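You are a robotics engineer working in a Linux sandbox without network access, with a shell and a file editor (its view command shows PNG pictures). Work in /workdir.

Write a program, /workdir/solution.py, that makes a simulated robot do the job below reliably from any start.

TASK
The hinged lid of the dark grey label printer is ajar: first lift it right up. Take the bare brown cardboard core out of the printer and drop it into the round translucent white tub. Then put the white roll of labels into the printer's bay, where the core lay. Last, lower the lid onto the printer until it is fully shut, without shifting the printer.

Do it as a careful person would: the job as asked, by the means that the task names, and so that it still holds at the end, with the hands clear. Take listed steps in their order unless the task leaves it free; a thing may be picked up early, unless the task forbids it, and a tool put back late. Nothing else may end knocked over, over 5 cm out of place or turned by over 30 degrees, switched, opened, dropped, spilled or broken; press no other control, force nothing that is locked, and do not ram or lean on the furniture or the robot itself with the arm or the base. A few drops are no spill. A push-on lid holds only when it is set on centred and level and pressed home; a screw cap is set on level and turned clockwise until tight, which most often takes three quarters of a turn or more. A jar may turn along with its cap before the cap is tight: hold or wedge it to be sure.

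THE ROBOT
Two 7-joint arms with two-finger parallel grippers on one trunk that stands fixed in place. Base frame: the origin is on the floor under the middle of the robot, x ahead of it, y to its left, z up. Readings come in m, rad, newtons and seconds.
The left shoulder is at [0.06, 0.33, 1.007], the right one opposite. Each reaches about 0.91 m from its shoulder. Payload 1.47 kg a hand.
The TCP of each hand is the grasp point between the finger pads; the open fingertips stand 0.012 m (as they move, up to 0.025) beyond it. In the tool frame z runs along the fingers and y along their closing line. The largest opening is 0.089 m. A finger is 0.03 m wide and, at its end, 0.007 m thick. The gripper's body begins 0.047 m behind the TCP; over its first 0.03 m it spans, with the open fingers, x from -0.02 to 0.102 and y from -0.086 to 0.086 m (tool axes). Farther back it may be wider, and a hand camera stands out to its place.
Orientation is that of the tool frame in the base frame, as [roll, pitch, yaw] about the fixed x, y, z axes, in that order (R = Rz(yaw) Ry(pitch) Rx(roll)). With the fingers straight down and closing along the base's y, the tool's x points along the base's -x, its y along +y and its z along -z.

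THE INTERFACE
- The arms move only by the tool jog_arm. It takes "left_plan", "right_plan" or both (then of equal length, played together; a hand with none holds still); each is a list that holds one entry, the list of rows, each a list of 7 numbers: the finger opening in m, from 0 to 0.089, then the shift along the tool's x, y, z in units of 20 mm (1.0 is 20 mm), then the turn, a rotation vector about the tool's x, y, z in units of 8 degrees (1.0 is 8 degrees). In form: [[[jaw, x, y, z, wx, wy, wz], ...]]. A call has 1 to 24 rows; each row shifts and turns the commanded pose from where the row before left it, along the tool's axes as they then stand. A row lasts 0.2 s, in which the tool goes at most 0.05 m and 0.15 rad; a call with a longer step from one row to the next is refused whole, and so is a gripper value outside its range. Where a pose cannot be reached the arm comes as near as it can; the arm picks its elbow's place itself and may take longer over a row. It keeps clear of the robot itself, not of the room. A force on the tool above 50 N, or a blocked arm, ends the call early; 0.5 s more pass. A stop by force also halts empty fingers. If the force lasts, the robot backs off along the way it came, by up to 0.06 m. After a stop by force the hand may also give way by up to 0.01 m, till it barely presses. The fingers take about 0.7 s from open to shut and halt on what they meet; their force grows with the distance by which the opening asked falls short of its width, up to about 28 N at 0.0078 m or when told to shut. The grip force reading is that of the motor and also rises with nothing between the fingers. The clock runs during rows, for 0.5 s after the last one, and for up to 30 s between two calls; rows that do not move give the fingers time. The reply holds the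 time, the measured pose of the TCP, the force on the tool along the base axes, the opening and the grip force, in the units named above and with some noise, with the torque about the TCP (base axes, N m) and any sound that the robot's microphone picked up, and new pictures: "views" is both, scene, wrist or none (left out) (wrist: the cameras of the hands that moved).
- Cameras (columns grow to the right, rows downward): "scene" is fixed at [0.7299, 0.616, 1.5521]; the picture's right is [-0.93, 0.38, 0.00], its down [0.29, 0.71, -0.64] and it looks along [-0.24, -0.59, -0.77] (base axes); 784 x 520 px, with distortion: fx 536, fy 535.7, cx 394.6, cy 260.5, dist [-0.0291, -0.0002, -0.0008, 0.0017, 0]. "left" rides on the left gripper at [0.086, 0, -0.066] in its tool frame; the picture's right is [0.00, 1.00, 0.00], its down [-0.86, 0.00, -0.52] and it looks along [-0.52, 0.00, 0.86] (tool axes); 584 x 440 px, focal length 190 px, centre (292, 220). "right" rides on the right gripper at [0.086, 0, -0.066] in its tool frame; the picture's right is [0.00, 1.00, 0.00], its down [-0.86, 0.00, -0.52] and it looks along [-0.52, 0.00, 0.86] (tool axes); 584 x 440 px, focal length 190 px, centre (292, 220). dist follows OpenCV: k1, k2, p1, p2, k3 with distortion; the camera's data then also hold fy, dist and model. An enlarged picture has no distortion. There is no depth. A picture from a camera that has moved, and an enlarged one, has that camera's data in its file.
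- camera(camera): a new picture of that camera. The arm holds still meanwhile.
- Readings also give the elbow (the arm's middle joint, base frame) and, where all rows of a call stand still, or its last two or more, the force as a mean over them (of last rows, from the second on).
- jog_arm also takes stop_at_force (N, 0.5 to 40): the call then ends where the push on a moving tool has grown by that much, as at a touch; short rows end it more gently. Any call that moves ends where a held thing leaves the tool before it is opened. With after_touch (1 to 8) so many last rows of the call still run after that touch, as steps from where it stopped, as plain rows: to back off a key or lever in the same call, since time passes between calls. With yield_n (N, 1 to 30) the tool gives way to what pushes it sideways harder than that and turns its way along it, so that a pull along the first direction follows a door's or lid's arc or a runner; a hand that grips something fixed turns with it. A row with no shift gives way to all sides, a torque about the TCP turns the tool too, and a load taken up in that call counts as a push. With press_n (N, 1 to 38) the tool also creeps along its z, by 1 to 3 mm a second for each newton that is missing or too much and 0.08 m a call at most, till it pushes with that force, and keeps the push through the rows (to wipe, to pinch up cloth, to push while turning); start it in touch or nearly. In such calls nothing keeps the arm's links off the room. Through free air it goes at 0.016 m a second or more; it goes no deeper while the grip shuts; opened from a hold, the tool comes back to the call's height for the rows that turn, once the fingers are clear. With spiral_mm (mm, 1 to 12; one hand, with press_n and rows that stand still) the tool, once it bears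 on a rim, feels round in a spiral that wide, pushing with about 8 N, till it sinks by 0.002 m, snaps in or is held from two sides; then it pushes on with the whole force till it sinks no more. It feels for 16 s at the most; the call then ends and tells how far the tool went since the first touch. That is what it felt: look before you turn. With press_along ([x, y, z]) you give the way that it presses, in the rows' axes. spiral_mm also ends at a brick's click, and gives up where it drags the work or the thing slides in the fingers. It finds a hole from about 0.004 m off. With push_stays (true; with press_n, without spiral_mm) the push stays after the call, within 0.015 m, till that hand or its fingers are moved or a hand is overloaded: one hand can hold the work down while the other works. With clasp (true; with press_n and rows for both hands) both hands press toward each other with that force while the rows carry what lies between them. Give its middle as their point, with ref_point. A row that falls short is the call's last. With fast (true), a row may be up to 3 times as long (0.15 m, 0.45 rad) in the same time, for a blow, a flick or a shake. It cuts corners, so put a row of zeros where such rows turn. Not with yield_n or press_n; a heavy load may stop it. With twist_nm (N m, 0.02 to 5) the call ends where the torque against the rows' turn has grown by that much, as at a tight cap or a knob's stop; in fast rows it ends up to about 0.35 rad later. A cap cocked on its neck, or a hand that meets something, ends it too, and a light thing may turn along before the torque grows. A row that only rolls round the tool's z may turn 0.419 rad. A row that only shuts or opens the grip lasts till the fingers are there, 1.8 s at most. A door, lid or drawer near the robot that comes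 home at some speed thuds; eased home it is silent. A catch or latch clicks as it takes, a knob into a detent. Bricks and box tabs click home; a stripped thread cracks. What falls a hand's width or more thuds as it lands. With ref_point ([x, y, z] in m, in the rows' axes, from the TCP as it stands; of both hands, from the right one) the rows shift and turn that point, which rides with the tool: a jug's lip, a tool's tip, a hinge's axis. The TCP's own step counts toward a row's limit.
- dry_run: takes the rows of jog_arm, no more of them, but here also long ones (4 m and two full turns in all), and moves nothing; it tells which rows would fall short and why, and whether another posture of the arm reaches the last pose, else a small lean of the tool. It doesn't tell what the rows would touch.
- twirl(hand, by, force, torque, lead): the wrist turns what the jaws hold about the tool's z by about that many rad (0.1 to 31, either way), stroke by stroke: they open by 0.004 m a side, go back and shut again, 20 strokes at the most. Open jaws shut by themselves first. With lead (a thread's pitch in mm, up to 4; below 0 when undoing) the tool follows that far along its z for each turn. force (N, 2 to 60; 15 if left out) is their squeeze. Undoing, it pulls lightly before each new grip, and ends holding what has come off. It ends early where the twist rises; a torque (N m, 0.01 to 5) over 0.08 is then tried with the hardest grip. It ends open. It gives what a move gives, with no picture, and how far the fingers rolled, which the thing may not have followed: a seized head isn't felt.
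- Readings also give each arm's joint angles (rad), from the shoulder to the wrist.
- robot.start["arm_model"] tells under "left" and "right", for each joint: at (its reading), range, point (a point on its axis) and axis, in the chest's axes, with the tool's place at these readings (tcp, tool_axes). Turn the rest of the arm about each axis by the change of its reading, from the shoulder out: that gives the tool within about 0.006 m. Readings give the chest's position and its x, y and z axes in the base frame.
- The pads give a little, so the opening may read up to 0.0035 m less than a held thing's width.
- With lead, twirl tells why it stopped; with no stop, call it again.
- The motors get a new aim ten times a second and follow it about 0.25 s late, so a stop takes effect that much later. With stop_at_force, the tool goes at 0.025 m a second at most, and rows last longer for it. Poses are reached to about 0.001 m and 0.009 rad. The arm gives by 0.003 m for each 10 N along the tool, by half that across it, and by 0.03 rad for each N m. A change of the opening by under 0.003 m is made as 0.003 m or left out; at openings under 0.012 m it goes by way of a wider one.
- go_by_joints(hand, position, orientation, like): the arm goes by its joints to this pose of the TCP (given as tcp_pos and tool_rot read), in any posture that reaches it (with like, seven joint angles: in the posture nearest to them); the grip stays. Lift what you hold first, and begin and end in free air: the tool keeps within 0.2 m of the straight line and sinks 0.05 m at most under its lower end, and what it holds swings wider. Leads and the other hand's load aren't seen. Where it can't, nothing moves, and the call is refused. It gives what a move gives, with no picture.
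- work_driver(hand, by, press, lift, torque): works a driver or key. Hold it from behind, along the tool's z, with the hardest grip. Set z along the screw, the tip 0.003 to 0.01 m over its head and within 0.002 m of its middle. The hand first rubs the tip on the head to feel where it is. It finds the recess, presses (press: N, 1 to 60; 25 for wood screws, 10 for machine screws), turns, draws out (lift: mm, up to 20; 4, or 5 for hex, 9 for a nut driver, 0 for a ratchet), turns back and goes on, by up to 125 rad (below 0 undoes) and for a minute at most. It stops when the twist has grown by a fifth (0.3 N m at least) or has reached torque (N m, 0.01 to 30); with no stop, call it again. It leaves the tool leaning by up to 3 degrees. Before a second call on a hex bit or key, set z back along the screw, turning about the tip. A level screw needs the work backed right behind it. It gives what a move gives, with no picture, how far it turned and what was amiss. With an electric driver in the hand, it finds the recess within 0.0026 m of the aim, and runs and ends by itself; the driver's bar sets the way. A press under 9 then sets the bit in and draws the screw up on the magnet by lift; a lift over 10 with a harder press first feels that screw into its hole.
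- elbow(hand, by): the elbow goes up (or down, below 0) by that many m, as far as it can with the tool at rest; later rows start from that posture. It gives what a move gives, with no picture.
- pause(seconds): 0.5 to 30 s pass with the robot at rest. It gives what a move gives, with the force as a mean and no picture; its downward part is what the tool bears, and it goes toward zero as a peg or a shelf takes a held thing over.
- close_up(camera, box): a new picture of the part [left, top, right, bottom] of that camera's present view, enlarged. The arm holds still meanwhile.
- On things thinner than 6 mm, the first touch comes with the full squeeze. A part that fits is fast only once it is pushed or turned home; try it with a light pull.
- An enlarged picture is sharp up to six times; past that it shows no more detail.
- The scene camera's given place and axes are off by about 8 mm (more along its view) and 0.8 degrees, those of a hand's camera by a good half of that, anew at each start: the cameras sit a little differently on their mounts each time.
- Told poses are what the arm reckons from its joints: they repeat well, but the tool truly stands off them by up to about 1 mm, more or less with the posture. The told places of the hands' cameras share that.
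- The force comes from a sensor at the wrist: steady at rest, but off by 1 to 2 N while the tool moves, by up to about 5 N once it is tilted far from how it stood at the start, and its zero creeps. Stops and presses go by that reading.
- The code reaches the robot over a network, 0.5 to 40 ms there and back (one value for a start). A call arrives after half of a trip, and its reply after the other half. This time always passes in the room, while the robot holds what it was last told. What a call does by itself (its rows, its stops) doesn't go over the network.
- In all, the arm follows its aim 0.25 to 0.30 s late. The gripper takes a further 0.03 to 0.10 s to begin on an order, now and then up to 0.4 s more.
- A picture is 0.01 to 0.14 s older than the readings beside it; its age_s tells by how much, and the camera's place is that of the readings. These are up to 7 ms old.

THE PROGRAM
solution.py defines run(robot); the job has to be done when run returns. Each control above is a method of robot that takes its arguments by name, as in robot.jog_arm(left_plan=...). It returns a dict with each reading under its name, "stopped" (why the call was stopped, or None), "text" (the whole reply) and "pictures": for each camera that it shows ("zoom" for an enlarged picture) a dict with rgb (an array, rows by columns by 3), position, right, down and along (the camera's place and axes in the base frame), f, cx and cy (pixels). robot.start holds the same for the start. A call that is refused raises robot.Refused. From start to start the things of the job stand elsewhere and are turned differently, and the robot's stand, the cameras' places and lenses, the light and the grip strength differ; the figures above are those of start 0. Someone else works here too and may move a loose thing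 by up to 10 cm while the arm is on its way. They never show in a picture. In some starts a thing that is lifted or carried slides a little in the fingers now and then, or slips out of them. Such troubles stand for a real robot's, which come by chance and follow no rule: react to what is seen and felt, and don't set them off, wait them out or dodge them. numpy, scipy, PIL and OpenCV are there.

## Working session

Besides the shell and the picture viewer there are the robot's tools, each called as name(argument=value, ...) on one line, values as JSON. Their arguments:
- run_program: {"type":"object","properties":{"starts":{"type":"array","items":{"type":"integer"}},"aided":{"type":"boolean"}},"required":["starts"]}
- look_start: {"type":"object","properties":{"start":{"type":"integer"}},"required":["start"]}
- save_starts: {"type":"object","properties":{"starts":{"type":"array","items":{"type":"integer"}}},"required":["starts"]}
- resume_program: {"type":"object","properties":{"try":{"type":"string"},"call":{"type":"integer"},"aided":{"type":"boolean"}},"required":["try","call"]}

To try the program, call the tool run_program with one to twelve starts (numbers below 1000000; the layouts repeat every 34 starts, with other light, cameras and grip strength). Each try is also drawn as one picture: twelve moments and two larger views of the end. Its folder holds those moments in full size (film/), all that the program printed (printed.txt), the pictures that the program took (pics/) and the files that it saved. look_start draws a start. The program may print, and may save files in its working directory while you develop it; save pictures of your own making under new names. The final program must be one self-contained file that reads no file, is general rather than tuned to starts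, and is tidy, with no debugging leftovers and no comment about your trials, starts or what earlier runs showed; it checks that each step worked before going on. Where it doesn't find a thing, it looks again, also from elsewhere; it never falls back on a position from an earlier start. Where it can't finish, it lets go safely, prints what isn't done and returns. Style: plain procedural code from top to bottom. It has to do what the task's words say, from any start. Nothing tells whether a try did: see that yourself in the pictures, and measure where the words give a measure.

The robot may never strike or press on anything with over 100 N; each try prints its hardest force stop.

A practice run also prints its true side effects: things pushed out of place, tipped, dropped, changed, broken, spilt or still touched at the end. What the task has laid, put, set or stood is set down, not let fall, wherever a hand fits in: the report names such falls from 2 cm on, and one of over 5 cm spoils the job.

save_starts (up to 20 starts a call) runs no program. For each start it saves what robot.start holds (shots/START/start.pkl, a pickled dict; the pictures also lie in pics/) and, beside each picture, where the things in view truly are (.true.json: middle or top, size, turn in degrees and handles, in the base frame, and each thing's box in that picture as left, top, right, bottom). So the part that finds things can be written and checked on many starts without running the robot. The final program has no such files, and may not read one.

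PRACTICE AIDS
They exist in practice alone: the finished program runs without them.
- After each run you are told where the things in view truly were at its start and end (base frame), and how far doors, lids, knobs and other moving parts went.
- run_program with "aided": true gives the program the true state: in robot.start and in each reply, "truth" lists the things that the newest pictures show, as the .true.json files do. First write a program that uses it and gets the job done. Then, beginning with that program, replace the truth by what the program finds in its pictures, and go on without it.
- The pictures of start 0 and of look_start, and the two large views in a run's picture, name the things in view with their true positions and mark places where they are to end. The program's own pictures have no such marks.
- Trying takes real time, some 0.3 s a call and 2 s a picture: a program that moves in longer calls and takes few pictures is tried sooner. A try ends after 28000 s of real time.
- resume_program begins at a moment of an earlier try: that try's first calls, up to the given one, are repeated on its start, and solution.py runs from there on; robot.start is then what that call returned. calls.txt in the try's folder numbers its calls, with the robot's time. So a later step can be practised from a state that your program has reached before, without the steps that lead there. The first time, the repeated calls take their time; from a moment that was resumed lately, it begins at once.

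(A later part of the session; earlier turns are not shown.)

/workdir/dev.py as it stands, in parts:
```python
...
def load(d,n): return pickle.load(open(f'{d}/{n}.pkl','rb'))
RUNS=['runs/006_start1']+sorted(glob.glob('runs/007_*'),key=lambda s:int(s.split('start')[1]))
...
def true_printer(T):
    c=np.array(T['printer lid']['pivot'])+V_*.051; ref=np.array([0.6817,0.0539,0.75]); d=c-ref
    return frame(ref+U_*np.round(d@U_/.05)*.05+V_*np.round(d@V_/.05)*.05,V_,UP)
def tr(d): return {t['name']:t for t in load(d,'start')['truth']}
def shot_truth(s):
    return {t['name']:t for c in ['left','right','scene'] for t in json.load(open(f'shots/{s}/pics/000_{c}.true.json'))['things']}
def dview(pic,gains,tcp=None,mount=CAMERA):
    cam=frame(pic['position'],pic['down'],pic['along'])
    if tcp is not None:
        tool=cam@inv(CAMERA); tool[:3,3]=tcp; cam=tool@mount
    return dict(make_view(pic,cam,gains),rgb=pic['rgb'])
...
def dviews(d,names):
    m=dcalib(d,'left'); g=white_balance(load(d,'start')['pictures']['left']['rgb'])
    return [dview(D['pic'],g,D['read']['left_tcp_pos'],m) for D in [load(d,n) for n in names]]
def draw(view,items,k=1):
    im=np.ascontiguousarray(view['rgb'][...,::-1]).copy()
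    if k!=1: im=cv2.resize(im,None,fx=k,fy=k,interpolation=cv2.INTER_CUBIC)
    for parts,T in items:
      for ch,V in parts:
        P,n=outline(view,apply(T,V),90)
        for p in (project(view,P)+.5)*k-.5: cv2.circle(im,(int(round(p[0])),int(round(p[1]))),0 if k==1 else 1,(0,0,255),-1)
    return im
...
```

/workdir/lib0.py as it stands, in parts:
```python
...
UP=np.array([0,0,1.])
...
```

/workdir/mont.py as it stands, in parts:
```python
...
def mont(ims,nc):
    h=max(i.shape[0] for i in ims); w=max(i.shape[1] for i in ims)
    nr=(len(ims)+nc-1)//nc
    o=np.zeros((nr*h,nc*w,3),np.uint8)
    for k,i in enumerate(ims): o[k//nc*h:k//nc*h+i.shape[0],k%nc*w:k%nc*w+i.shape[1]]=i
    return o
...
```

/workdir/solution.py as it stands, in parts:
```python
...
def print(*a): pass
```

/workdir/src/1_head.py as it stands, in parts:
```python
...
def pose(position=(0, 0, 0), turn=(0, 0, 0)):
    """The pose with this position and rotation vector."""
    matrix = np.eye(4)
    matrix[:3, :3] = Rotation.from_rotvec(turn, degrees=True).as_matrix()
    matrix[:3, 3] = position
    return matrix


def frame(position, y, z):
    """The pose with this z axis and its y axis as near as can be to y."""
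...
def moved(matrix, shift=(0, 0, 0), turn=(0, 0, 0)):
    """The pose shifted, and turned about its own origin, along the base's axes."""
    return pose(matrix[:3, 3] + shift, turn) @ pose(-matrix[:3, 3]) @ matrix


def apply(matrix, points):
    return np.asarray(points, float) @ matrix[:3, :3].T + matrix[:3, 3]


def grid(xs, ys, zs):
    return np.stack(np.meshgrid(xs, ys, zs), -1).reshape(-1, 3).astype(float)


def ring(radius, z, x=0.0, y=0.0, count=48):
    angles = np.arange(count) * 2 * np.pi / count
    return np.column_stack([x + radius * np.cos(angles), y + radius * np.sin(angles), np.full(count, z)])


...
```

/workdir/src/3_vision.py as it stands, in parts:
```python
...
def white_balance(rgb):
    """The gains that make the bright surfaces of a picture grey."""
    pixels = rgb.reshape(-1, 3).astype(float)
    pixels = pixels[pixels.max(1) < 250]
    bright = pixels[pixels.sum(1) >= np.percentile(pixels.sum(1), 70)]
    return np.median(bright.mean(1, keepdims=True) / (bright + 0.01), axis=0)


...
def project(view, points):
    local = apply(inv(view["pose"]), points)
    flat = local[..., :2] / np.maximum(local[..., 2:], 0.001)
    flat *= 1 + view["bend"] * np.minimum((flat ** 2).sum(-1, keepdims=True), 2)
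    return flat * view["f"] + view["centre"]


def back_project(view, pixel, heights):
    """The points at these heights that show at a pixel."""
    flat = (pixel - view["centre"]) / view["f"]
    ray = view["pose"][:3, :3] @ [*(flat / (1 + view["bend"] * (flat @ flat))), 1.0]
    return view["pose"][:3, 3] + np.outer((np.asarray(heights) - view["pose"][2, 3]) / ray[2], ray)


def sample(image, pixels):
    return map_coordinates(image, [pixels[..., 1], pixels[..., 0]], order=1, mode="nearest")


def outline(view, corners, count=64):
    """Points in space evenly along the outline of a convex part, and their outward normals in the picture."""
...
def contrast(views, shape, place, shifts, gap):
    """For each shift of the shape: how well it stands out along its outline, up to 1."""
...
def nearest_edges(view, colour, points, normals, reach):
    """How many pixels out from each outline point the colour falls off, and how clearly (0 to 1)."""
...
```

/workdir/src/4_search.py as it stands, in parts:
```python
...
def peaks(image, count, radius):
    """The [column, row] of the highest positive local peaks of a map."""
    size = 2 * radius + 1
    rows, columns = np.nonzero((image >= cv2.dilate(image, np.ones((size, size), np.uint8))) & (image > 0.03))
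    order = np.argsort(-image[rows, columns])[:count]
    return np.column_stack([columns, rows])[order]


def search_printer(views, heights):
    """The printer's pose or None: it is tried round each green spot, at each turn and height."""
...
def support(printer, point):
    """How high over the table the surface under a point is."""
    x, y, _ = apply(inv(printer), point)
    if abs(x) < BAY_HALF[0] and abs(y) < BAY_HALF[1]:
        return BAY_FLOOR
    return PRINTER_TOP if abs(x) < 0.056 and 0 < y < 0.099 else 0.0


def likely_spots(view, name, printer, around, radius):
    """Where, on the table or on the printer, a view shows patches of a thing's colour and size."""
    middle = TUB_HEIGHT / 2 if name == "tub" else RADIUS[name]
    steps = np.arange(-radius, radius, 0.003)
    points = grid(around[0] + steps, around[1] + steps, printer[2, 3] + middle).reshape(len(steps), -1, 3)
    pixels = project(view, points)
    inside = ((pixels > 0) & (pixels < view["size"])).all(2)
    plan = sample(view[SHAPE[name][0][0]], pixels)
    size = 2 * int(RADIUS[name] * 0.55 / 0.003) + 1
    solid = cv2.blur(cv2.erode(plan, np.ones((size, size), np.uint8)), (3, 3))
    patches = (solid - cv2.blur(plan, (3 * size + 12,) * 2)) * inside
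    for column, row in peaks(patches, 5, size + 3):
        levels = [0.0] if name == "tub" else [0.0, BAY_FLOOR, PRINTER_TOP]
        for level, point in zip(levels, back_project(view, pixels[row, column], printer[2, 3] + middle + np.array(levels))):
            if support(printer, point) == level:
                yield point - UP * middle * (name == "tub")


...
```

View /workdir/start0/pics/000_scene.png

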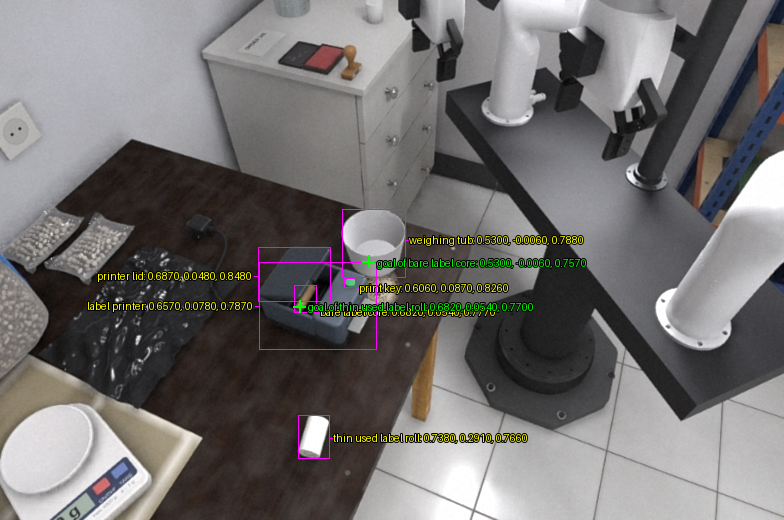

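```bash
cd /workdir && cat mont.py summ.py && python3 summ.py | head -60; cat shots/0/pics/000_scene.true.json | head -120
```

```text
import cv2,sys,numpy as np
def mont(ims,nc):
    h=max(i.shape[0] for i in ims); w=max(i.shape[1] for i in ims)
    nr=(len(ims)+nc-1)//nc
    o=np.zeros((nr*h,nc*w,3),np.uint8)
    for k,i in enumerate(ims): o[k//nc*h:k//nc*h+i.shape[0],k%nc*w:k%nc*w+i.shape[1]]=i
    return o
if __name__=='__main__':
    out=sys.argv[1]; nc=int(sys.argv[2]); ims=[]
    for f in sys.argv[3:]:
        i=cv2.imread(f); cv2.putText(i,f[-34:],(4,14),0,0.45,(0,255,255),1); ims.append(i)
    cv2.imwrite(out,mont(ims,nc))
import json,sys,pickle,numpy as np,glob,os
for s in sorted(int(os.path.basename(p)) for p in glob.glob('shots/*')):
    T={}
    for c in ['left','right','scene']:
        for t in json.load(open(f'shots/{s}/pics/000_{c}.true.json'))['things']: T[t['name']]=t
    d=pickle.load(open(f'shots/{s}/start.pkl','rb'))
    print('==',s,'chest',d['chest position'],'cam',d['pictures']['scene']['position'], d['pictures']['scene']['f'], d['left_tcp_pos'], d['right_tcp_pos'])
    for n,t in sorted(T.items()):
        print('   ',n,{k:v for k,v in t.items() if k not in('name','box','moves')})
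== 0 chest [-0.0001, 0.0001, 1.0071] cam [0.7299 0.616  1.5521] 536.0 [0.3264, 0.2158, 1.1575] [0.3733, -0.1184, 1.0702]
    bare label core {'centre': [0.682, 0.054, 0.777], 'size': [0.052, 0.015, 0.015], 'yaw': -135.0, 'tilt': 0, 'foot_top_z': [0.77, 0.785]}
    label printer {'centre': [0.657, 0.078, 0.787], 'size': [0.112, 0.172, 0.075], 'yaw': -135.0, 'tilt': 0, 'foot_top_z': [0.75, 0.825]}
    print key {'centre': [0.606, 0.087, 0.826], 'handles': [[0.606, 0.087, 0.829]], 'axis': [0.0, 0.0, -1.0], 'now': -0.0, 'shut_open': [0.0, 0.002]}
    printer lid {'centre': [0.687, 0.048, 0.848], 'handles': [[0.654, 0.082, 0.872]], 'axis': [0.71, 0.71, 0.0], 'pivot': [0.718, 0.018, 0.824], 'now': 24.6, 'shut_open': [0.0, 105.0]}
    printer's roll bay {'top': [0.682, 0.054, 0.77], 'size': [0.096, 0.086], 'yaw': -135.0}
    thin used label roll {'centre': [0.738, 0.291, 0.766], 'size': [0.052, 0.032, 0.032], 'yaw': -123.0, 'tilt': 0, 'foot_top_z': [0.75, 0.782]}
    weighing tub {'centre': [0.53, -0.006, 0.788], 'size': [0.114, 0.111, 0.075], 'yaw': -50.0, 'tilt': 0, 'foot_top_z': [0.75, 0.825]}
== 1 chest [0.0002, 0.0001, 1.0071] cam [0.9814 0.8144 1.6762] 677.0 [0.4255, 0.1828, 1.0791] [0.3724, -0.1208, 1.1451]
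    bare label core {'centre': [0.646, 0.019, 0.777], 'size': [0.052, 0.015, 0.015], 'yaw': -135.0, 'tilt': 0, 'foot_top_z': [0.77, 0.785]}
    label printer {'centre': [0.622, 0.043, 0.787], 'size': [0.112, 0.172, 0.075], 'yaw': -135.0, 'tilt': 0, 'foot_top_z': [0.75, 0.825]}
    print key {'centre': [0.571, 0.052, 0.826], 'handles': [[0.571, 0.052, 0.829]], 'axis': [0.0, 0.0, -1.0], 'now': -0.0, 'shut_open': [0.0, 0.002]}
    printer lid {'centre': [0.652, 0.013, 0.848], 'handles': [[0.619, 0.046, 0.872]], 'axis': [0.71, 0.71, 0.0], 'pivot': [0.682, -0.018, 0.824], 'now': 24.6, 'shut_open': [0.0, 105.0]}
    printer's roll bay {'top': [0.646, 0.019, 0.77], 'size': [0.096, 0.086], 'yaw': -135.0}
    thin used label roll {'centre': [0.694, 0.254, 0.766], 'size': [0.052, 0.032, 0.032], 'yaw': -33.0, 'tilt': 0, 'foot_top_z': [0.75, 0.782]}
    weighing tub {'centre': [0.498, -0.082, 0.788], 'size': [0.114, 0.111, 0.075], 'yaw': 30.0, 'tilt': 0, 'foot_top_z': [0.75, 0.825]}
== 2 chest [0.0001, 0.0001, 1.0069] cam [0.6199 0.604  1.4141] 563.9 [0.3664, 0.1373, 1.0822] [0.434, -0.1606, 1.0637]
    bare label core {'centre': [0.682, -0.017, 0.777], 'size': [0.052, 0.015, 0.015], 'yaw': -135.0, 'tilt': 0, 'foot_top_z': [0.77, 0.785]}
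    label printer {'centre': [0.657, 0.008, 0.787], 'size': [0.112, 0.172, 0.075], 'yaw': -135.0, 'tilt': 0, 'foot_top_z': [0.75, 0.825]}
    print key {'centre': [0.606, 0.016, 0.826], 'handles': [[0.606, 0.016, 0.829]], 'axis': [0.0, 0.0, -1.0], 'now': -0.0, 'shut_open': [0.0, 0.002]}
    printer lid {'centre': [0.687, -0.022, 0.848], 'handles': [[0.654, 0.011, 0.872]], 'axis': [0.71, 0.71, 0.0], 'pivot': [0.718, -0.053, 0.824], 'now': 24.6, 'shut_open': [0.0, 105.0]}
    printer's roll bay {'top': [0.682, -0.017, 0.77], 'size': [0.096, 0.086], 'yaw': -135.0}
    thin used label roll {'centre': [0.634, 0.186, 0.766], 'size': [0.052, 0.032, 0.032], 'yaw': -72.0, 'tilt': 0, 'foot_top_z': [0.75, 0.782]}
    weighing tub {'centre': [0.542, -0.097, 0.788], 'size': [0.114, 0.111, 0.075], 'yaw': -130.0, 'tilt': 0, 'foot_top_z': [0.75, 0.825]}
== 3 chest [-0.0002, -0.0001, 1.0068] cam [0.6795 0.5736 1.5733] 518.9 [0.4173, 0.1995, 1.0872] [0.4367, -0.1534, 1.0689]
    bare label core {'centre': [0.611, -0.017, 0.777], 'size': [0.052, 0.015, 0.015], 'yaw': -135.0, 'tilt': 0, 'foot_top_z': [0.77, 0.785]}
    label printer {'centre': [0.586, 0.008, 0.787], 'size': [0.112, 0.172, 0.075], 'yaw': -135.0, 'tilt': 0, 'foot_top_z': [0.75, 0.825]}
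    label printer cord {'centre': [0.726, -0.12, 0.764], 'corners': [[0.734, -0.239, 0.781], [0.725, -0.05, 0.762], [0.65, -0.056, 0.762], [0.734, -0.239, 0.781]], 'top_z': 0.781}
    label printer plug {'centre': [0.756, -0.26, 0.771], 'size': [0.036, 0.04, 0.043], 'yaw': -135.0, 'tilt': 4, 'foot_top_z': [0.749, 0.794]}
    print key {'centre': [0.535, 0.016, 0.826], 'handles': [[0.535, 0.016, 0.829]], 'axis': [0.0, 0.0, -1.0], 'now': -0.0, 'shut_open': [0.0, 0.002]}
    printer lid {'centre': [0.616, -0.022, 0.848], 'handles': [[0.583, 0.011, 0.872]], 'axis': [0.71, 0.71, 0.0], 'pivot': [0.647, -0.053, 0.824], 'now': 24.6, 'shut_open': [0.0, 105.0]}
    printer's roll bay {'top': [0.611, -0.017, 0.77], 'size': [0.096, 0.086], 'yaw': -135.0}
    thin used label roll {'centre': [0.651, 0.296, 0.766], 'size': [0.052, 0.032, 0.032], 'yaw': -7.0, 'tilt': 0, 'foot_top_z': [0.75, 0.782]}
    weighing tub {'centre': [0.399, -0.066, 0.788], 'size': [0.114, 0.111, 0.075], 'yaw': -83.0, 'tilt': 0, 'foot_top_z': [0.75, 0.825]}
== 4 chest [-0.0001, 0.0002, 1.007] cam [1.036  0.3076 1.5435] 589.0 [0.3769, 0.1055, 1.1277] [0.426, -0.2493, 1.0619]
    bare label core {'centre': [0.682, -0.017, 0.777], 'size': [0.052, 0.015, 0.015], 'yaw': -135.0, 'tilt': 0, 'foot_top_z': [0.77, 0.785]}
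    label printer {'centre': [0.657, 0.008, 0.787], 'size': [0.112, 0.172, 0.075], 'yaw': -135.0, 'tilt': 0, 'foot_top_z': [0.75, 0.825]}
    print key {'centre': [0.606, 0.016, 0.826], 'handles': [[0.606, 0.016, 0.829]], 'axis': [0.0, 0.0, -1.0], 'now': -0.0, 'shut_open': [0.0, 0.002]}
    printer lid {'centre': [0.687, -0.022, 0.848], 'handles': [[0.654, 0.011, 0.872]], 'axis': [0.71, 0.71, 0.0], 'pivot': [0.718, -0.053, 0.824], 'now': 24.6, 'shut_open': [0.0, 105.0]}
    printer's roll bay {'top': [0.682, -0.017, 0.77], 'size': [0.096, 0.086], 'yaw': -135.0}
    rubber stamp {'centre': [0.389, -0.615, 0.839], 'size': [0.062, 0.032, 0.078], 'yaw': -135.0, 'tilt': 0, 'foot_top_z': [0.8, 0.878], 'handles': [[0.389, -0.615, 0.861]]}
    thin used label roll {'centre': [0.634, 0.19, 0.766], 'size': [0.052, 0.032, 0.032], 'yaw': -10.0, 'tilt': 0, 'foot_top_z': [0.75, 0.782]}
    weighing tub {'centre': [0.718, -0.324, 0.788], 'size': [0.114, 0.111, 0.075], 'yaw': -161.0, 'tilt': 0, 'foot_top_z': [0.75, 0.825]}
== 5 chest [0.0001, 0.0002, 1.0069] cam [0.4699 0.6332 1.8949] 677.0 [0.3739, 0.1157, 1.1158] [0.3445, -0.1861, 1.1643]
    bare label core {'centre': [0.611, -0.017, 0.777], 'size': [0.052, 0.015, 0.015], 'yaw': -135.0, 'tilt': 0, 'foot_top_z': [0.77, 0.785]}
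    label printer {'centre': [0.586, 0.008, 0.787], 'size': [0.112, 0.172, 0.075], 'yaw': -135.0, 'tilt': 0, 'foot_top_z': [0.75, 0.825]}
    print key {'centre': [0.535, 0.016, 0.826], 'handles': [[0.535, 0.016, 0.829]], 'axis': [0.0, 0.0, -1.0], 'now': -0.0, 'shut_open': [0.0, 0.002]}
    printer lid {'centre': [0.616, -0.022, 0.848], 'handles': [[0.583, 0.011, 0.872]], 'axis': [0.71, 0.71, 0.0], 'pivot': [0.647, -0.053, 0.824], 'now': 24.6, 'shut_open': [0.0, 105.0]}
    printer's roll bay {'top': [0.611, -0.017, 0.77], 'size': [0.096, 0.086], 'yaw': -135.0}
    thin used label roll {'centre': [0.733, 0.164, 0.766], 'size': [0.052, 0.032, 0.032], 'yaw': -126.0, 'tilt': 0, 'foot_top_z': [0.75, 0.782]}
    weighing tub {'centre': [0.622, -0.313, 0.788], 'size': [0.114, 0.111, 0.075], 'yaw': 160.0, 'tilt': 0, 'foot_top_z': [0.75, 0.825]}
== 6 chest [0.0, -0.0001, 1.007] cam [0.5343 0.5819 1.5979] 568.0 [0.3335, 0.2049, 1.1549] [0.3801, -0.0931, 1.1403]
    bare label core {'centre': [0.646, 0.019, 0.777], 'size': [0.052, 0.015, 0.015], 'yaw': -135.0, 'tilt': 0, 'foot_top_z': [0.77, 0.785]}
    print key {'centre': [0.571, 0.052, 0.826], 'handles': [[0.571, 0.052, 0.829]], 'axis': [0.0, 0.0, -1.0], 'now': -0.0, 'shut_open': [0.0, 0.002]}
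    printer lid {'centre': [0.652, 0.013, 0.848], 'handles': [[0.619, 0.046, 0.872]], 'axis': [0.71, 0.71, 0.0], 'pivot': [0.682, -0.018, 0.824], 'now': 24.6, 'shut_open': [0.0, 105.0]}
    printer's roll bay {'top': [0.646, 0.019, 0.77], 'size': [0.096, 0.086], 'yaw': -135.0}
    thin used label roll {'centre': [0.69, 0.3, 0.766], 'size': [0.052, 0.032, 0.032], 'yaw': 111.0, 'tilt': 0, 'foot_top_z': [0.75, 0.782]}
    weighing tub {'centre': [0.476, -0.026, 0.788], 'size': [0.114, 0.111, 0.075], 'yaw': 92.0, 'tilt': 0, 'foot_top_z': [0.75, 0.825]}
== 7 chest [-0.0, -0.0001, 1.0069] cam [0.5772 0.585  1.6661] 541.2 [0.3411, 0.1933, 1.1376] [0.3675, -0.1362, 1.0898]
    bare label core {'centre': [0.611, -0.017, 0.777], 'size': [0.052, 0.015, 0.015], 'yaw': -135.0, 'tilt': 0, 'foot_top_z': [0.77, 0.785]}
{"time_s": 0.0, "things": [{"name": "printer lid", "centre": [0.687, 0.048, 0.848], "handles": [[0.654, 0.082, 0.872]], "moves": "turns", "axis": [0.71, 0.71, 0.0], "pivot": [0.718, 0.018, 0.824], "now": 24.6, "shut_open": [0.0, 105.0], "box": [258, 247, 330, 301]}, {"name": "bare label core", "centre": [0.682, 0.054, 0.777], "size": [0.052, 0.015, 0.015], "yaw": -135.0, "tilt": 0, "foot_top_z": [0.77, 0.785], "box": [294, 285, 316, 312]}, {"name": "weighing tub", "centre": [0.53, -0.006, 0.788], "size": [0.114, 0.111, 0.075], "yaw": -50.0, "tilt": 0, "foot_top_z": [0.75, 0.825], "box": [342, 209, 405, 277]}, {"name": "thin used label roll", "centre": [0.738, 0.291, 0.766], "size": [0.052, 0.032, 0.032], "yaw": -123.0, "tilt": 0, "foot_top_z": [0.75, 0.782], "box": [298, 415, 329, 458]}, {"name": "printer's roll bay", "top": [0.682, 0.054, 0.77], "size": [0.096, 0.086], "yaw": -135.0}, {"name": "print key", "centre": [0.606, 0.087, 0.826], "handles": [[0.606, 0.087, 0.829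]], "moves": "slides", "axis": [0.0, 0.0, -1.0], "now": -0.0, "shut_open": [0.0, 0.002], "box": [344, 278, 355, 287]}, {"name": "label printer", "centre": [0.657, 0.078, 0.787], "size": [0.112, 0.172, 0.075], "yaw": -135.0, "tilt": 0, "foot_top_z": [0.75, 0.825], "box": [259, 262, 376, 349]}]}
```

```bash
cd /workdir && cat > t5.py <<'E'
from dev import *
ims=[]
for d in RUNS:
    if not glob.glob(d+'/t0.pkl'): continue
    T=tr(d); v=dviews(d,['t0'])[0]; c=np.array(T['weighing tub']['centre']); c[2]=.75
    im=draw(v,[(SHAPE['tub'],pose(c))]); cv2.putText(im,d,(4,14),0,.45,(0,255,255)); ims.append(im)
cv2.imwrite('v/a.png',mont(ims,3))
ims=[]
for s in range(20):
    pic=pickle.load(open(f'shots/{s}/start.pkl','rb'))['pictures']['scene']
    b=[t for t in json.load(open(f'shots/{s}/pics/000_scene.true.json'))['things'] if t['name']=='weighing tub']
    T=shot_truth(s); v=dview(pic,1.0); p=project(v,np.array(T['weighing tub']['centre'])).astype(int)
    im=cv2.copyMakeBorder(pic['rgb'][...,::-1],80,80,80,80,0)[p[1]:p[1]+160,p[0]:p[0]+160]
    im=cv2.resize(im,None,fx=2,fy=2); cv2.putText(im,str(s),(4,14),0,.5,(0,255,255)); ims.append(im)
cv2.imwrite('v/b.png',mont(ims,5))
E
python3 t5.py
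```

```text
(no output)
```

View /workdir/v/a.png

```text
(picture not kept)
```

View /workdir/v/b.png

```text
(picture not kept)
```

```bash
cd /workdir && python3 - <<'E'
import re
s=open('src/4_search.py').read()
i=s.index('def likely_spots')
s=s[:i]+'''def in_sight(view, points):
    pixels = project(view, points)
    return ((pixels > 0) & (pixels < view["size"])).all(-1)


def likely_spots(view, name, printer, around, radius):
    """Where, on the table or on the printer, a view shows patches like the core or the roll in colour and size."""
    steps = np.arange(-radius, radius, 0.003)
    height = printer[2, 3] + RADIUS[name]
    points = grid(around[0] + steps, around[1] + steps, height).reshape(len(steps), -1, 3)
    pixels = project(view, points)
    plan = sample(view[SHAPE[name][0][0]], pixels)
    size = 2 * int(RADIUS[name] * 0.55 / 0.003) + 1
    solid = cv2.blur(cv2.erode(plan, np.ones((size, size), np.uint8)), (3, 3))
    patches = (solid - cv2.blur(plan, (3 * size + 12,) * 2)) * in_sight(view, points)
    levels = np.array([0.0, BAY_FLOOR, PRINTER_TOP])
    return [point for column, row in peaks(patches, 8, size + 3)
            for level, point in zip(levels, back_project(view, pixels[row, column], height + levels))
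            if support(printer, point) == level]


def best_places(views, shape, groups, step):
    """Try a shape round each group of poses and fit the most promising: (score, pose), the best first."""
    steps = np.arange(-6, 7) * step
    shifts = grid(steps, steps, 0)
    trials, found = [], []
    for places in groups:
        scores = np.array([contrast(views, shape, place, shifts, 0.003) for place in places])
        turn, shift = np.unravel_index(scores.argmax(), scores.shape)
        trials.append((scores.max(), moved(places[turn], shifts[shift])))
    for _, guess in sorted(trials, key=lambda trial: -trial[0])[:6]:
        place, share = fit(views, shape, guess, [0.01, 0.01, 0.0003, 0, 0, 10])
        if all(norm(place[:3, 3] - other[:3, 3]) > 0.01 for _, other in found):
            found.append((share * contrast(views, shape, place, np.zeros((1, 3)), 0.003)[0], place))
    return sorted(found, key=lambda result: -result[0])


def search_thing(views, name, printer, around, radius):
    """The poses at which the core, the roll or the tub seems to be, with their scores, the best first."""
    if name == "tub":
        steps = np.arange(-radius, radius + 0.03, 0.06)
        spots = grid(around[0] + steps, around[1] + steps, printer[2, 3])
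        return best_places(views, SHAPE[name], [[pose(spot)] for spot in spots[in_sight(views[0], spots)]], 0.005)
    spots = [spot for view in views for spot in likely_spots(view, name, printer, around, radius)]
    axes = ring(1, 0, count=24)[:12]
    return best_places(views, SHAPE[name], [[frame(spot, UP, axis) for axis in axes] for spot in spots], 0.003)


'''
open('src/4_search.py','w').write(s)
E
time python3 t4.py
```

```text
0 [-6. 10. 14.  0.] 0.84  tub [-4.9 -1.6  0.   0. ] [0.39 0.12] roll [2.7 3.5 0.  0.4] [0.98 0.34] 0.3 0.6
1 [ 2. -7. -3.  0.] 0.82  tub [-0.4  0.2  0.1  0. ] [0.7  0.13] roll [-0.5 -0.4  0.  -0.6] [0.97 0.28] 0.3 0.6
2 [-4.  3. -2. -0.] 0.81  tub [0.  0.2 0.1 0. ] [0.83 0.13] roll [ 1.   0.7  0.  -0.5] [0.98 0.33] 0.1 0.5
3 [-10.   8. -19.   0.] 0.85  tub [2.4 2.1 0.  0. ] [0.63 0.2 ] roll [-2.6 -5.  -0.   0.4] [0.99 0.35] 0.3 0.6
4 [ 7.  2. -5.  1.] 0.76  tub [ 2.6  9.3 -0.   0. ] [0.8  0.15] roll [-2.4 -1.1  0.   0.1] [0.95 0.25] 0.3 0.5
5 [17.  9. -9. -0.] 0.85  tub [-2.3  6.9  0.   0. ] [0.86 0.17] roll [ 0.6 -2.7 -0.  -0.6] [0.99 0.43] 0.3 0.5
6 [ 6. -1.  4. -0.] 0.84  tub [-1.   0.2  0.1  0. ] [0.84 0.19] roll [0.4 0.4 0.  0.4] [0.97 0.42] 0.2 0.5
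7 [13.  3. 14. -0.] 0.82  tub [-4.6  0.1  0.   0. ] [0.55 0.18] roll [3.1 4.2 0.  0.1] [0.98 0.33] 0.2 0.5
8 [-12.  -1.   5.   1.] 0.84  tub [ 0.  -0.9  0.1  0. ] [0.67 0.13] roll [-0.1  1.2  0.  -0.2] [0.98 0.37] 0.3 0.5
9 [-11.  -4.   5.  -0.] 0.84  tub [-2.8  0.9  0.1  0. ] [0.61 0.12] roll [ 2.3 -1.6  0.1 -0.3] [0.99 0.33] 0.1 0.4
10 [ -9.   2. -14.   1.] 0.86  tub [ 1.2  6.5 -0.   0. ] [0.56 0.12] roll [-3.2 -3.8 -0.  -0.6] [0.86 0.43] 0.3 0.5
11 [ 9. -2. -2. -0.] 0.84  tub [0.3 0.6 0.1 0. ] [0.84 0.13] roll [ 0.1 -0.6 -0.  -0.5] [0.97 0.37] 0.2 0.5
12 [ -6.  -2. -10.   1.] 0.82  tub [1.3 2.1 0.  0. ] [0.48 0.12] roll [-2.9  0.3 -0.   0. ] [0.99 0.36] 0.2 0.5
13 [ 7. -2. -7.  1.] 0.85  tub [ 3.1 -0.5  0.   0. ] [0.43 0.18] roll [-5.1 -1.9 -0.  -0.1] [0.98 0.26] 0.3 0.5
14 [-6.  6. -2.  0.] 0.79  tub [-2.1  2.5  0.1  0. ] [0.78 0.12] roll [ 0.1  0.1 -0.  -0.4] [0.98 0.36] 0.1 0.4
15 [ 29. -16.  15.   2.] 0.75  tub [12.5 -5.1  0.   0. ] [0.39 0.1 ] roll [-4.8  3.7  0.   1.6] [0.99 0.35] 0.3 0.5
16 [-18.  14.   3.   0.] 0.85  tub [-1.4 -0.6  0.1  0. ] [0.89 0.3 ] roll [ 0.2 -0.8  0.  -0.9] [0.99 0.36] 0.2 0.5
17 [-5. -9.  0.  0.] 0.79  tub [-0.7 -2.4  0.   0. ] [0.33 0.08] roll [-1.3  0.3  0.   0.4] [0.87 0.31] 0.3 0.5
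18 [-4. 11. -2.  0.] 0.82  tub [-0.6  2.1  0.1  0. ] [0.67 0.12] roll [-2.2  0.8  0.   0.1] [0.96 0.37] 0.1 0.4
19 [ -7.   2. -12.  -0.] 0.82  tub [1.  2.5 0.1 0. ] [0.78 0.15] roll [-0.6 -1.3  0.  -0.1] [0.98 0.35] 0.2 0.4
_start1 [-0.6 -1.7  0.6 -0.4] 24.0 24.0  core [ 1.2 -3.1  1.1 -0.3] [0.72 0.17] roll [ 1.3 -2.9  0.3  0.5] [0.98 0.34] tub [-0.6  0.6  1.1  0. ] [0.55 0.11]
      close 
_start3 [-2.  -2.  -2.2  0.2] 25.0 25.0  core [ 0.5 -3.9 -1.7  0.5] [0.65 0.26] roll [295.5 -96.   -2.2  34.4] [0.4  0.29] tub [ 0.6 -2.1 -2.2  0. ] [0.2  0.11]
      close  roll [ 2.4 -2.5 -2.1  0.1] [0.99 0.18] tub [-0.1 -1.3 -2.1  0. ] [0.48 0.05]
_start5 [-0.7 -0.4  0.8 -0.2] 24.0 24.0  core [-0.6 -1.1  1.3 -0.3] [0.73 0.19] roll [-0.7 -1.9  0.9 -0.4] [0.99 0.31] tub [-4.1  1.2  1.1  0. ] [0.49 0.1 ]
      close  roll [-1.2 -0.8  0.9  0.9] [0.99 0.29]
_start7 [ 0.7 -1.1  1.  -0.1] 24.0 24.0  core [ 1.4 -0.7  1.5  0. ] [0.51 0.17] roll [ 225.2 -141.8    1.    54.5] [0.28 0.21] tub [173.2  52.7   0.9   0. ] [0.08 0.08]
      close  roll [0.3 0.9 1.1 0.4] [0.94 0.21] tub [0.3 0.4 1.3 0. ] [0.78 0.06]
_start8 [ 0.2 -0.   0.5  0.3] 25.0 25.0  core [-0.5 -0.2  1.  -0.1] [0.71 0.21] roll [-0.6  0.3  0.8 -0.5] [0.83 0.36] tub [1.9 1.9 0.8 0. ] [0.33 0.11]
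      close  roll [-0.8  1.1  0.6 -0.3] [0.98 0.26] tub [-1.7  1.8  0.7  0. ] [0.94 0.06]
start10 [ 0.5 -0.7 -0.2  0.1] 24.0 24.0  core [ 1.  -0.8  0.3  0.2] [0.79 0.19] roll [306.8 -87.8  -0.2  82.5] [0.4  0.27] tub [-0.3  1.5  0.3  0. ] [0.63 0.11]
      close  roll [ 0.1  0.5 -0.1 -0.2] [0.99 0.21] tub [-0.9  1.1 -0.   0. ] [0.84 0.06]
start12 [-0.3 -1.2 -0.2 -0.4] 24.0 24.0  core [ 1.3 -2.2  0.4  0.3] [0.79 0.2 ] roll [ 1.2 -1.4  0.1  0.1] [0.99 0.32] tub [-0.9 -0.4  0.3  0. ] [0.66 0.09]
      close  roll [ 0.8 -1.6 -0.1  0.2] [0.99 0.28] tub [0.3 0.5 0.  0. ] [0.75 0.06]
start16 [ 0.4 -0.4 -0.   0.2] 25.0 25.0  core [ 0.6 -0.8  0.5  0.1] [0.75 0.23] roll [ 342.1 -141.3   -0.   -55.3] [0.3  0.28] tub [-0.7  0.2  0.6  0. ] [0.45 0.13]
      close  roll [-0.2  0.7  0.1 -0.6] [0.99 0.2 ] tub [-1.2  0.8  0.2  0. ] [0.96 0.04]
start19 [-0.8  1.2  0.6 -0. ] 24.0 24.0  core [-2.7 -0.2  1.2 -0.5] [0.66 0.19] roll [-1.9 -0.5  0.8 -0.1] [0.98 0.36] tub [-1.6  2.4  1.2  0. ] [0.49 0.12]
      close  roll [-2.5  0.5  0.8 -0.2] [0.98 0.25] tub [-3.4  1.5  0.9  0. ] [0.97 0.06]
real	0m37.406s
user	0m36.783s
sys	0m0.345s
```

```bash
cd /workdir && cat > t5.py <<'E'
from dev import *
d='runs/007_start3'
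T=tr(d); v=dviews(d,['t0'])[0]; P=true_printer(T)
F=search_thing([v],'tub',P,T['weighing tub']['centre'],.17)
pl=F[0][1]; print(F[0][0],contrast([v],SHAPE['tub'],pl,np.zeros((1,3)),.003), fit([v],SHAPE['tub'],pl,[.01,.01,.0003,0,0,10])[1])
pts,n=outline(v,apply(pl,SHAPE['tub'][0][1])); print(nearest_edges(v,'white',pts,n,2.0))
for s in (0,15,7):
    pic=pickle.load(open(f'shots/{s}/start.pkl','rb'))['pictures']['scene']; T=shot_truth(s); v=dview(pic,white_balance(pic['rgb']))
    P=search_printer([v],np.arange(.55,.951,.01))
    F=search_thing([v],'tub',P,P[:3,3],.5)
    pl=F[0][1]; print(F[0][0],contrast([v],SHAPE['tub'],pl,np.zeros((1,3)),.003), fit([v],SHAPE['tub'],pl,[.01,.01,.0003,0,0,10])[1])
    pts,n=outline(v,apply(pl,SHAPE['tub'][0][1])); print(nearest_edges(v,'white',pts,n,2.0)[0])
E
python3 t5.py
```

```text
0.8342142 [0.94] 1.0
(array([1.  , 1.  , 1.  , 1.  , 1.  , 1.  , 1.  , 1.  , 1.  , 1.  , 1.25, 0.75, 1.25, 0.75, 1.25, 1.25, 1.  , 1.  , 1.  , 1.  , 1.  , 1.  , 1.  , 1.  , 1.  , 1.  , 1.  ,
       1.  , 1.25, 1.25, 1.  , 1.  , 0.5 , 1.  , 1.  , 0.5 , 0.5 , 0.  , 0.25, 0.25, 0.25, 0.25, 0.25, 0.25, 0.25, 0.  , 0.25, 0.25, 0.  , 0.25, 0.  , 0.25, 0.25, 0.5 ,
       0.75, 0.75, 0.5 , 0.75, 1.  , 0.75, 0.75, 0.5 , 0.5 , 0.75]), array([1., 1., 1., 1., 1., 1., 1., 1., 1., 1., 1., 1., 1., 1., 1., 1., 1., 1., 1., 1., 1., 1., 1., 1., 1., 1., 1., 1., 1., 1., 1., 1., 1., 1., 1., 1., 1., 1., 1., 1.,
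       1., 1., 1., 1., 1., 1., 1., 1., 1., 1., 1., 1., 1., 1., 1., 1., 1., 1., 1., 1., 1., 1., 1., 1.], dtype=float32))
0.7970656 [0.8] 1.0
[ 0.5   0.5   0.5   0.25  0.25  0.25  0.    0.5   0.5   0.25  0.5   0.25  0.25  0.25  0.25  0.    0.    0.25  0.    0.25  0.5  -0.25  0.    0.25  0.5   0.75  0.75  1.
  1.    1.    1.    1.    0.5   0.75  1.25  1.25  1.    1.    0.75  0.75  0.75  0.75  0.5   0.25  0.5   0.5   0.25  0.    0.25  0.    0.5   0.    0.25  0.25  0.5   0.
  0.25  0.25  0.25  0.5   0.    0.25  0.5   0.75]
0.7283242 [0.76] 0.97898936
[ 1.25  1.    0.5   0.75  0.75  0.75  0.75  0.75  1.    0.5   0.75  0.75  0.5   0.5   0.25  0.25  0.5   0.25  0.25  0.25  0.   -0.25 -0.25  0.    0.    0.25  0.25  0.
  0.25  0.5   0.25  0.5   0.25  0.5   0.25  0.5   0.25  0.    0.    0.25  0.25  0.5   0.25  0.25  0.25  0.25  0.25  0.    0.5   0.5   0.5   0.75  0.25  0.   -0.25  0.
  0.25  0.5   0.5   0.5   0.75  1.    1.25  1.5 ]
0.7879647 [0.79] 0.99801207
[1.   1.   1.   1.   1.   0.75 0.25 0.25 0.5  0.5  0.25 0.25 0.25 0.25 0.25 0.25 0.25 0.25 0.5  0.   0.25 0.25 0.5  0.25 0.25 0.25 0.5  0.25 0.25 0.5  0.5  0.25 0.25
 0.   0.25 0.5  0.25 0.25 0.25 0.25 0.25 0.5  0.25 0.25 0.25 0.25 0.5  0.25 0.5  0.25 0.25 0.5  0.5  0.5  0.5  0.25 0.5  0.75 0.75 0.75 1.   1.   0.75 1.  ]
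```

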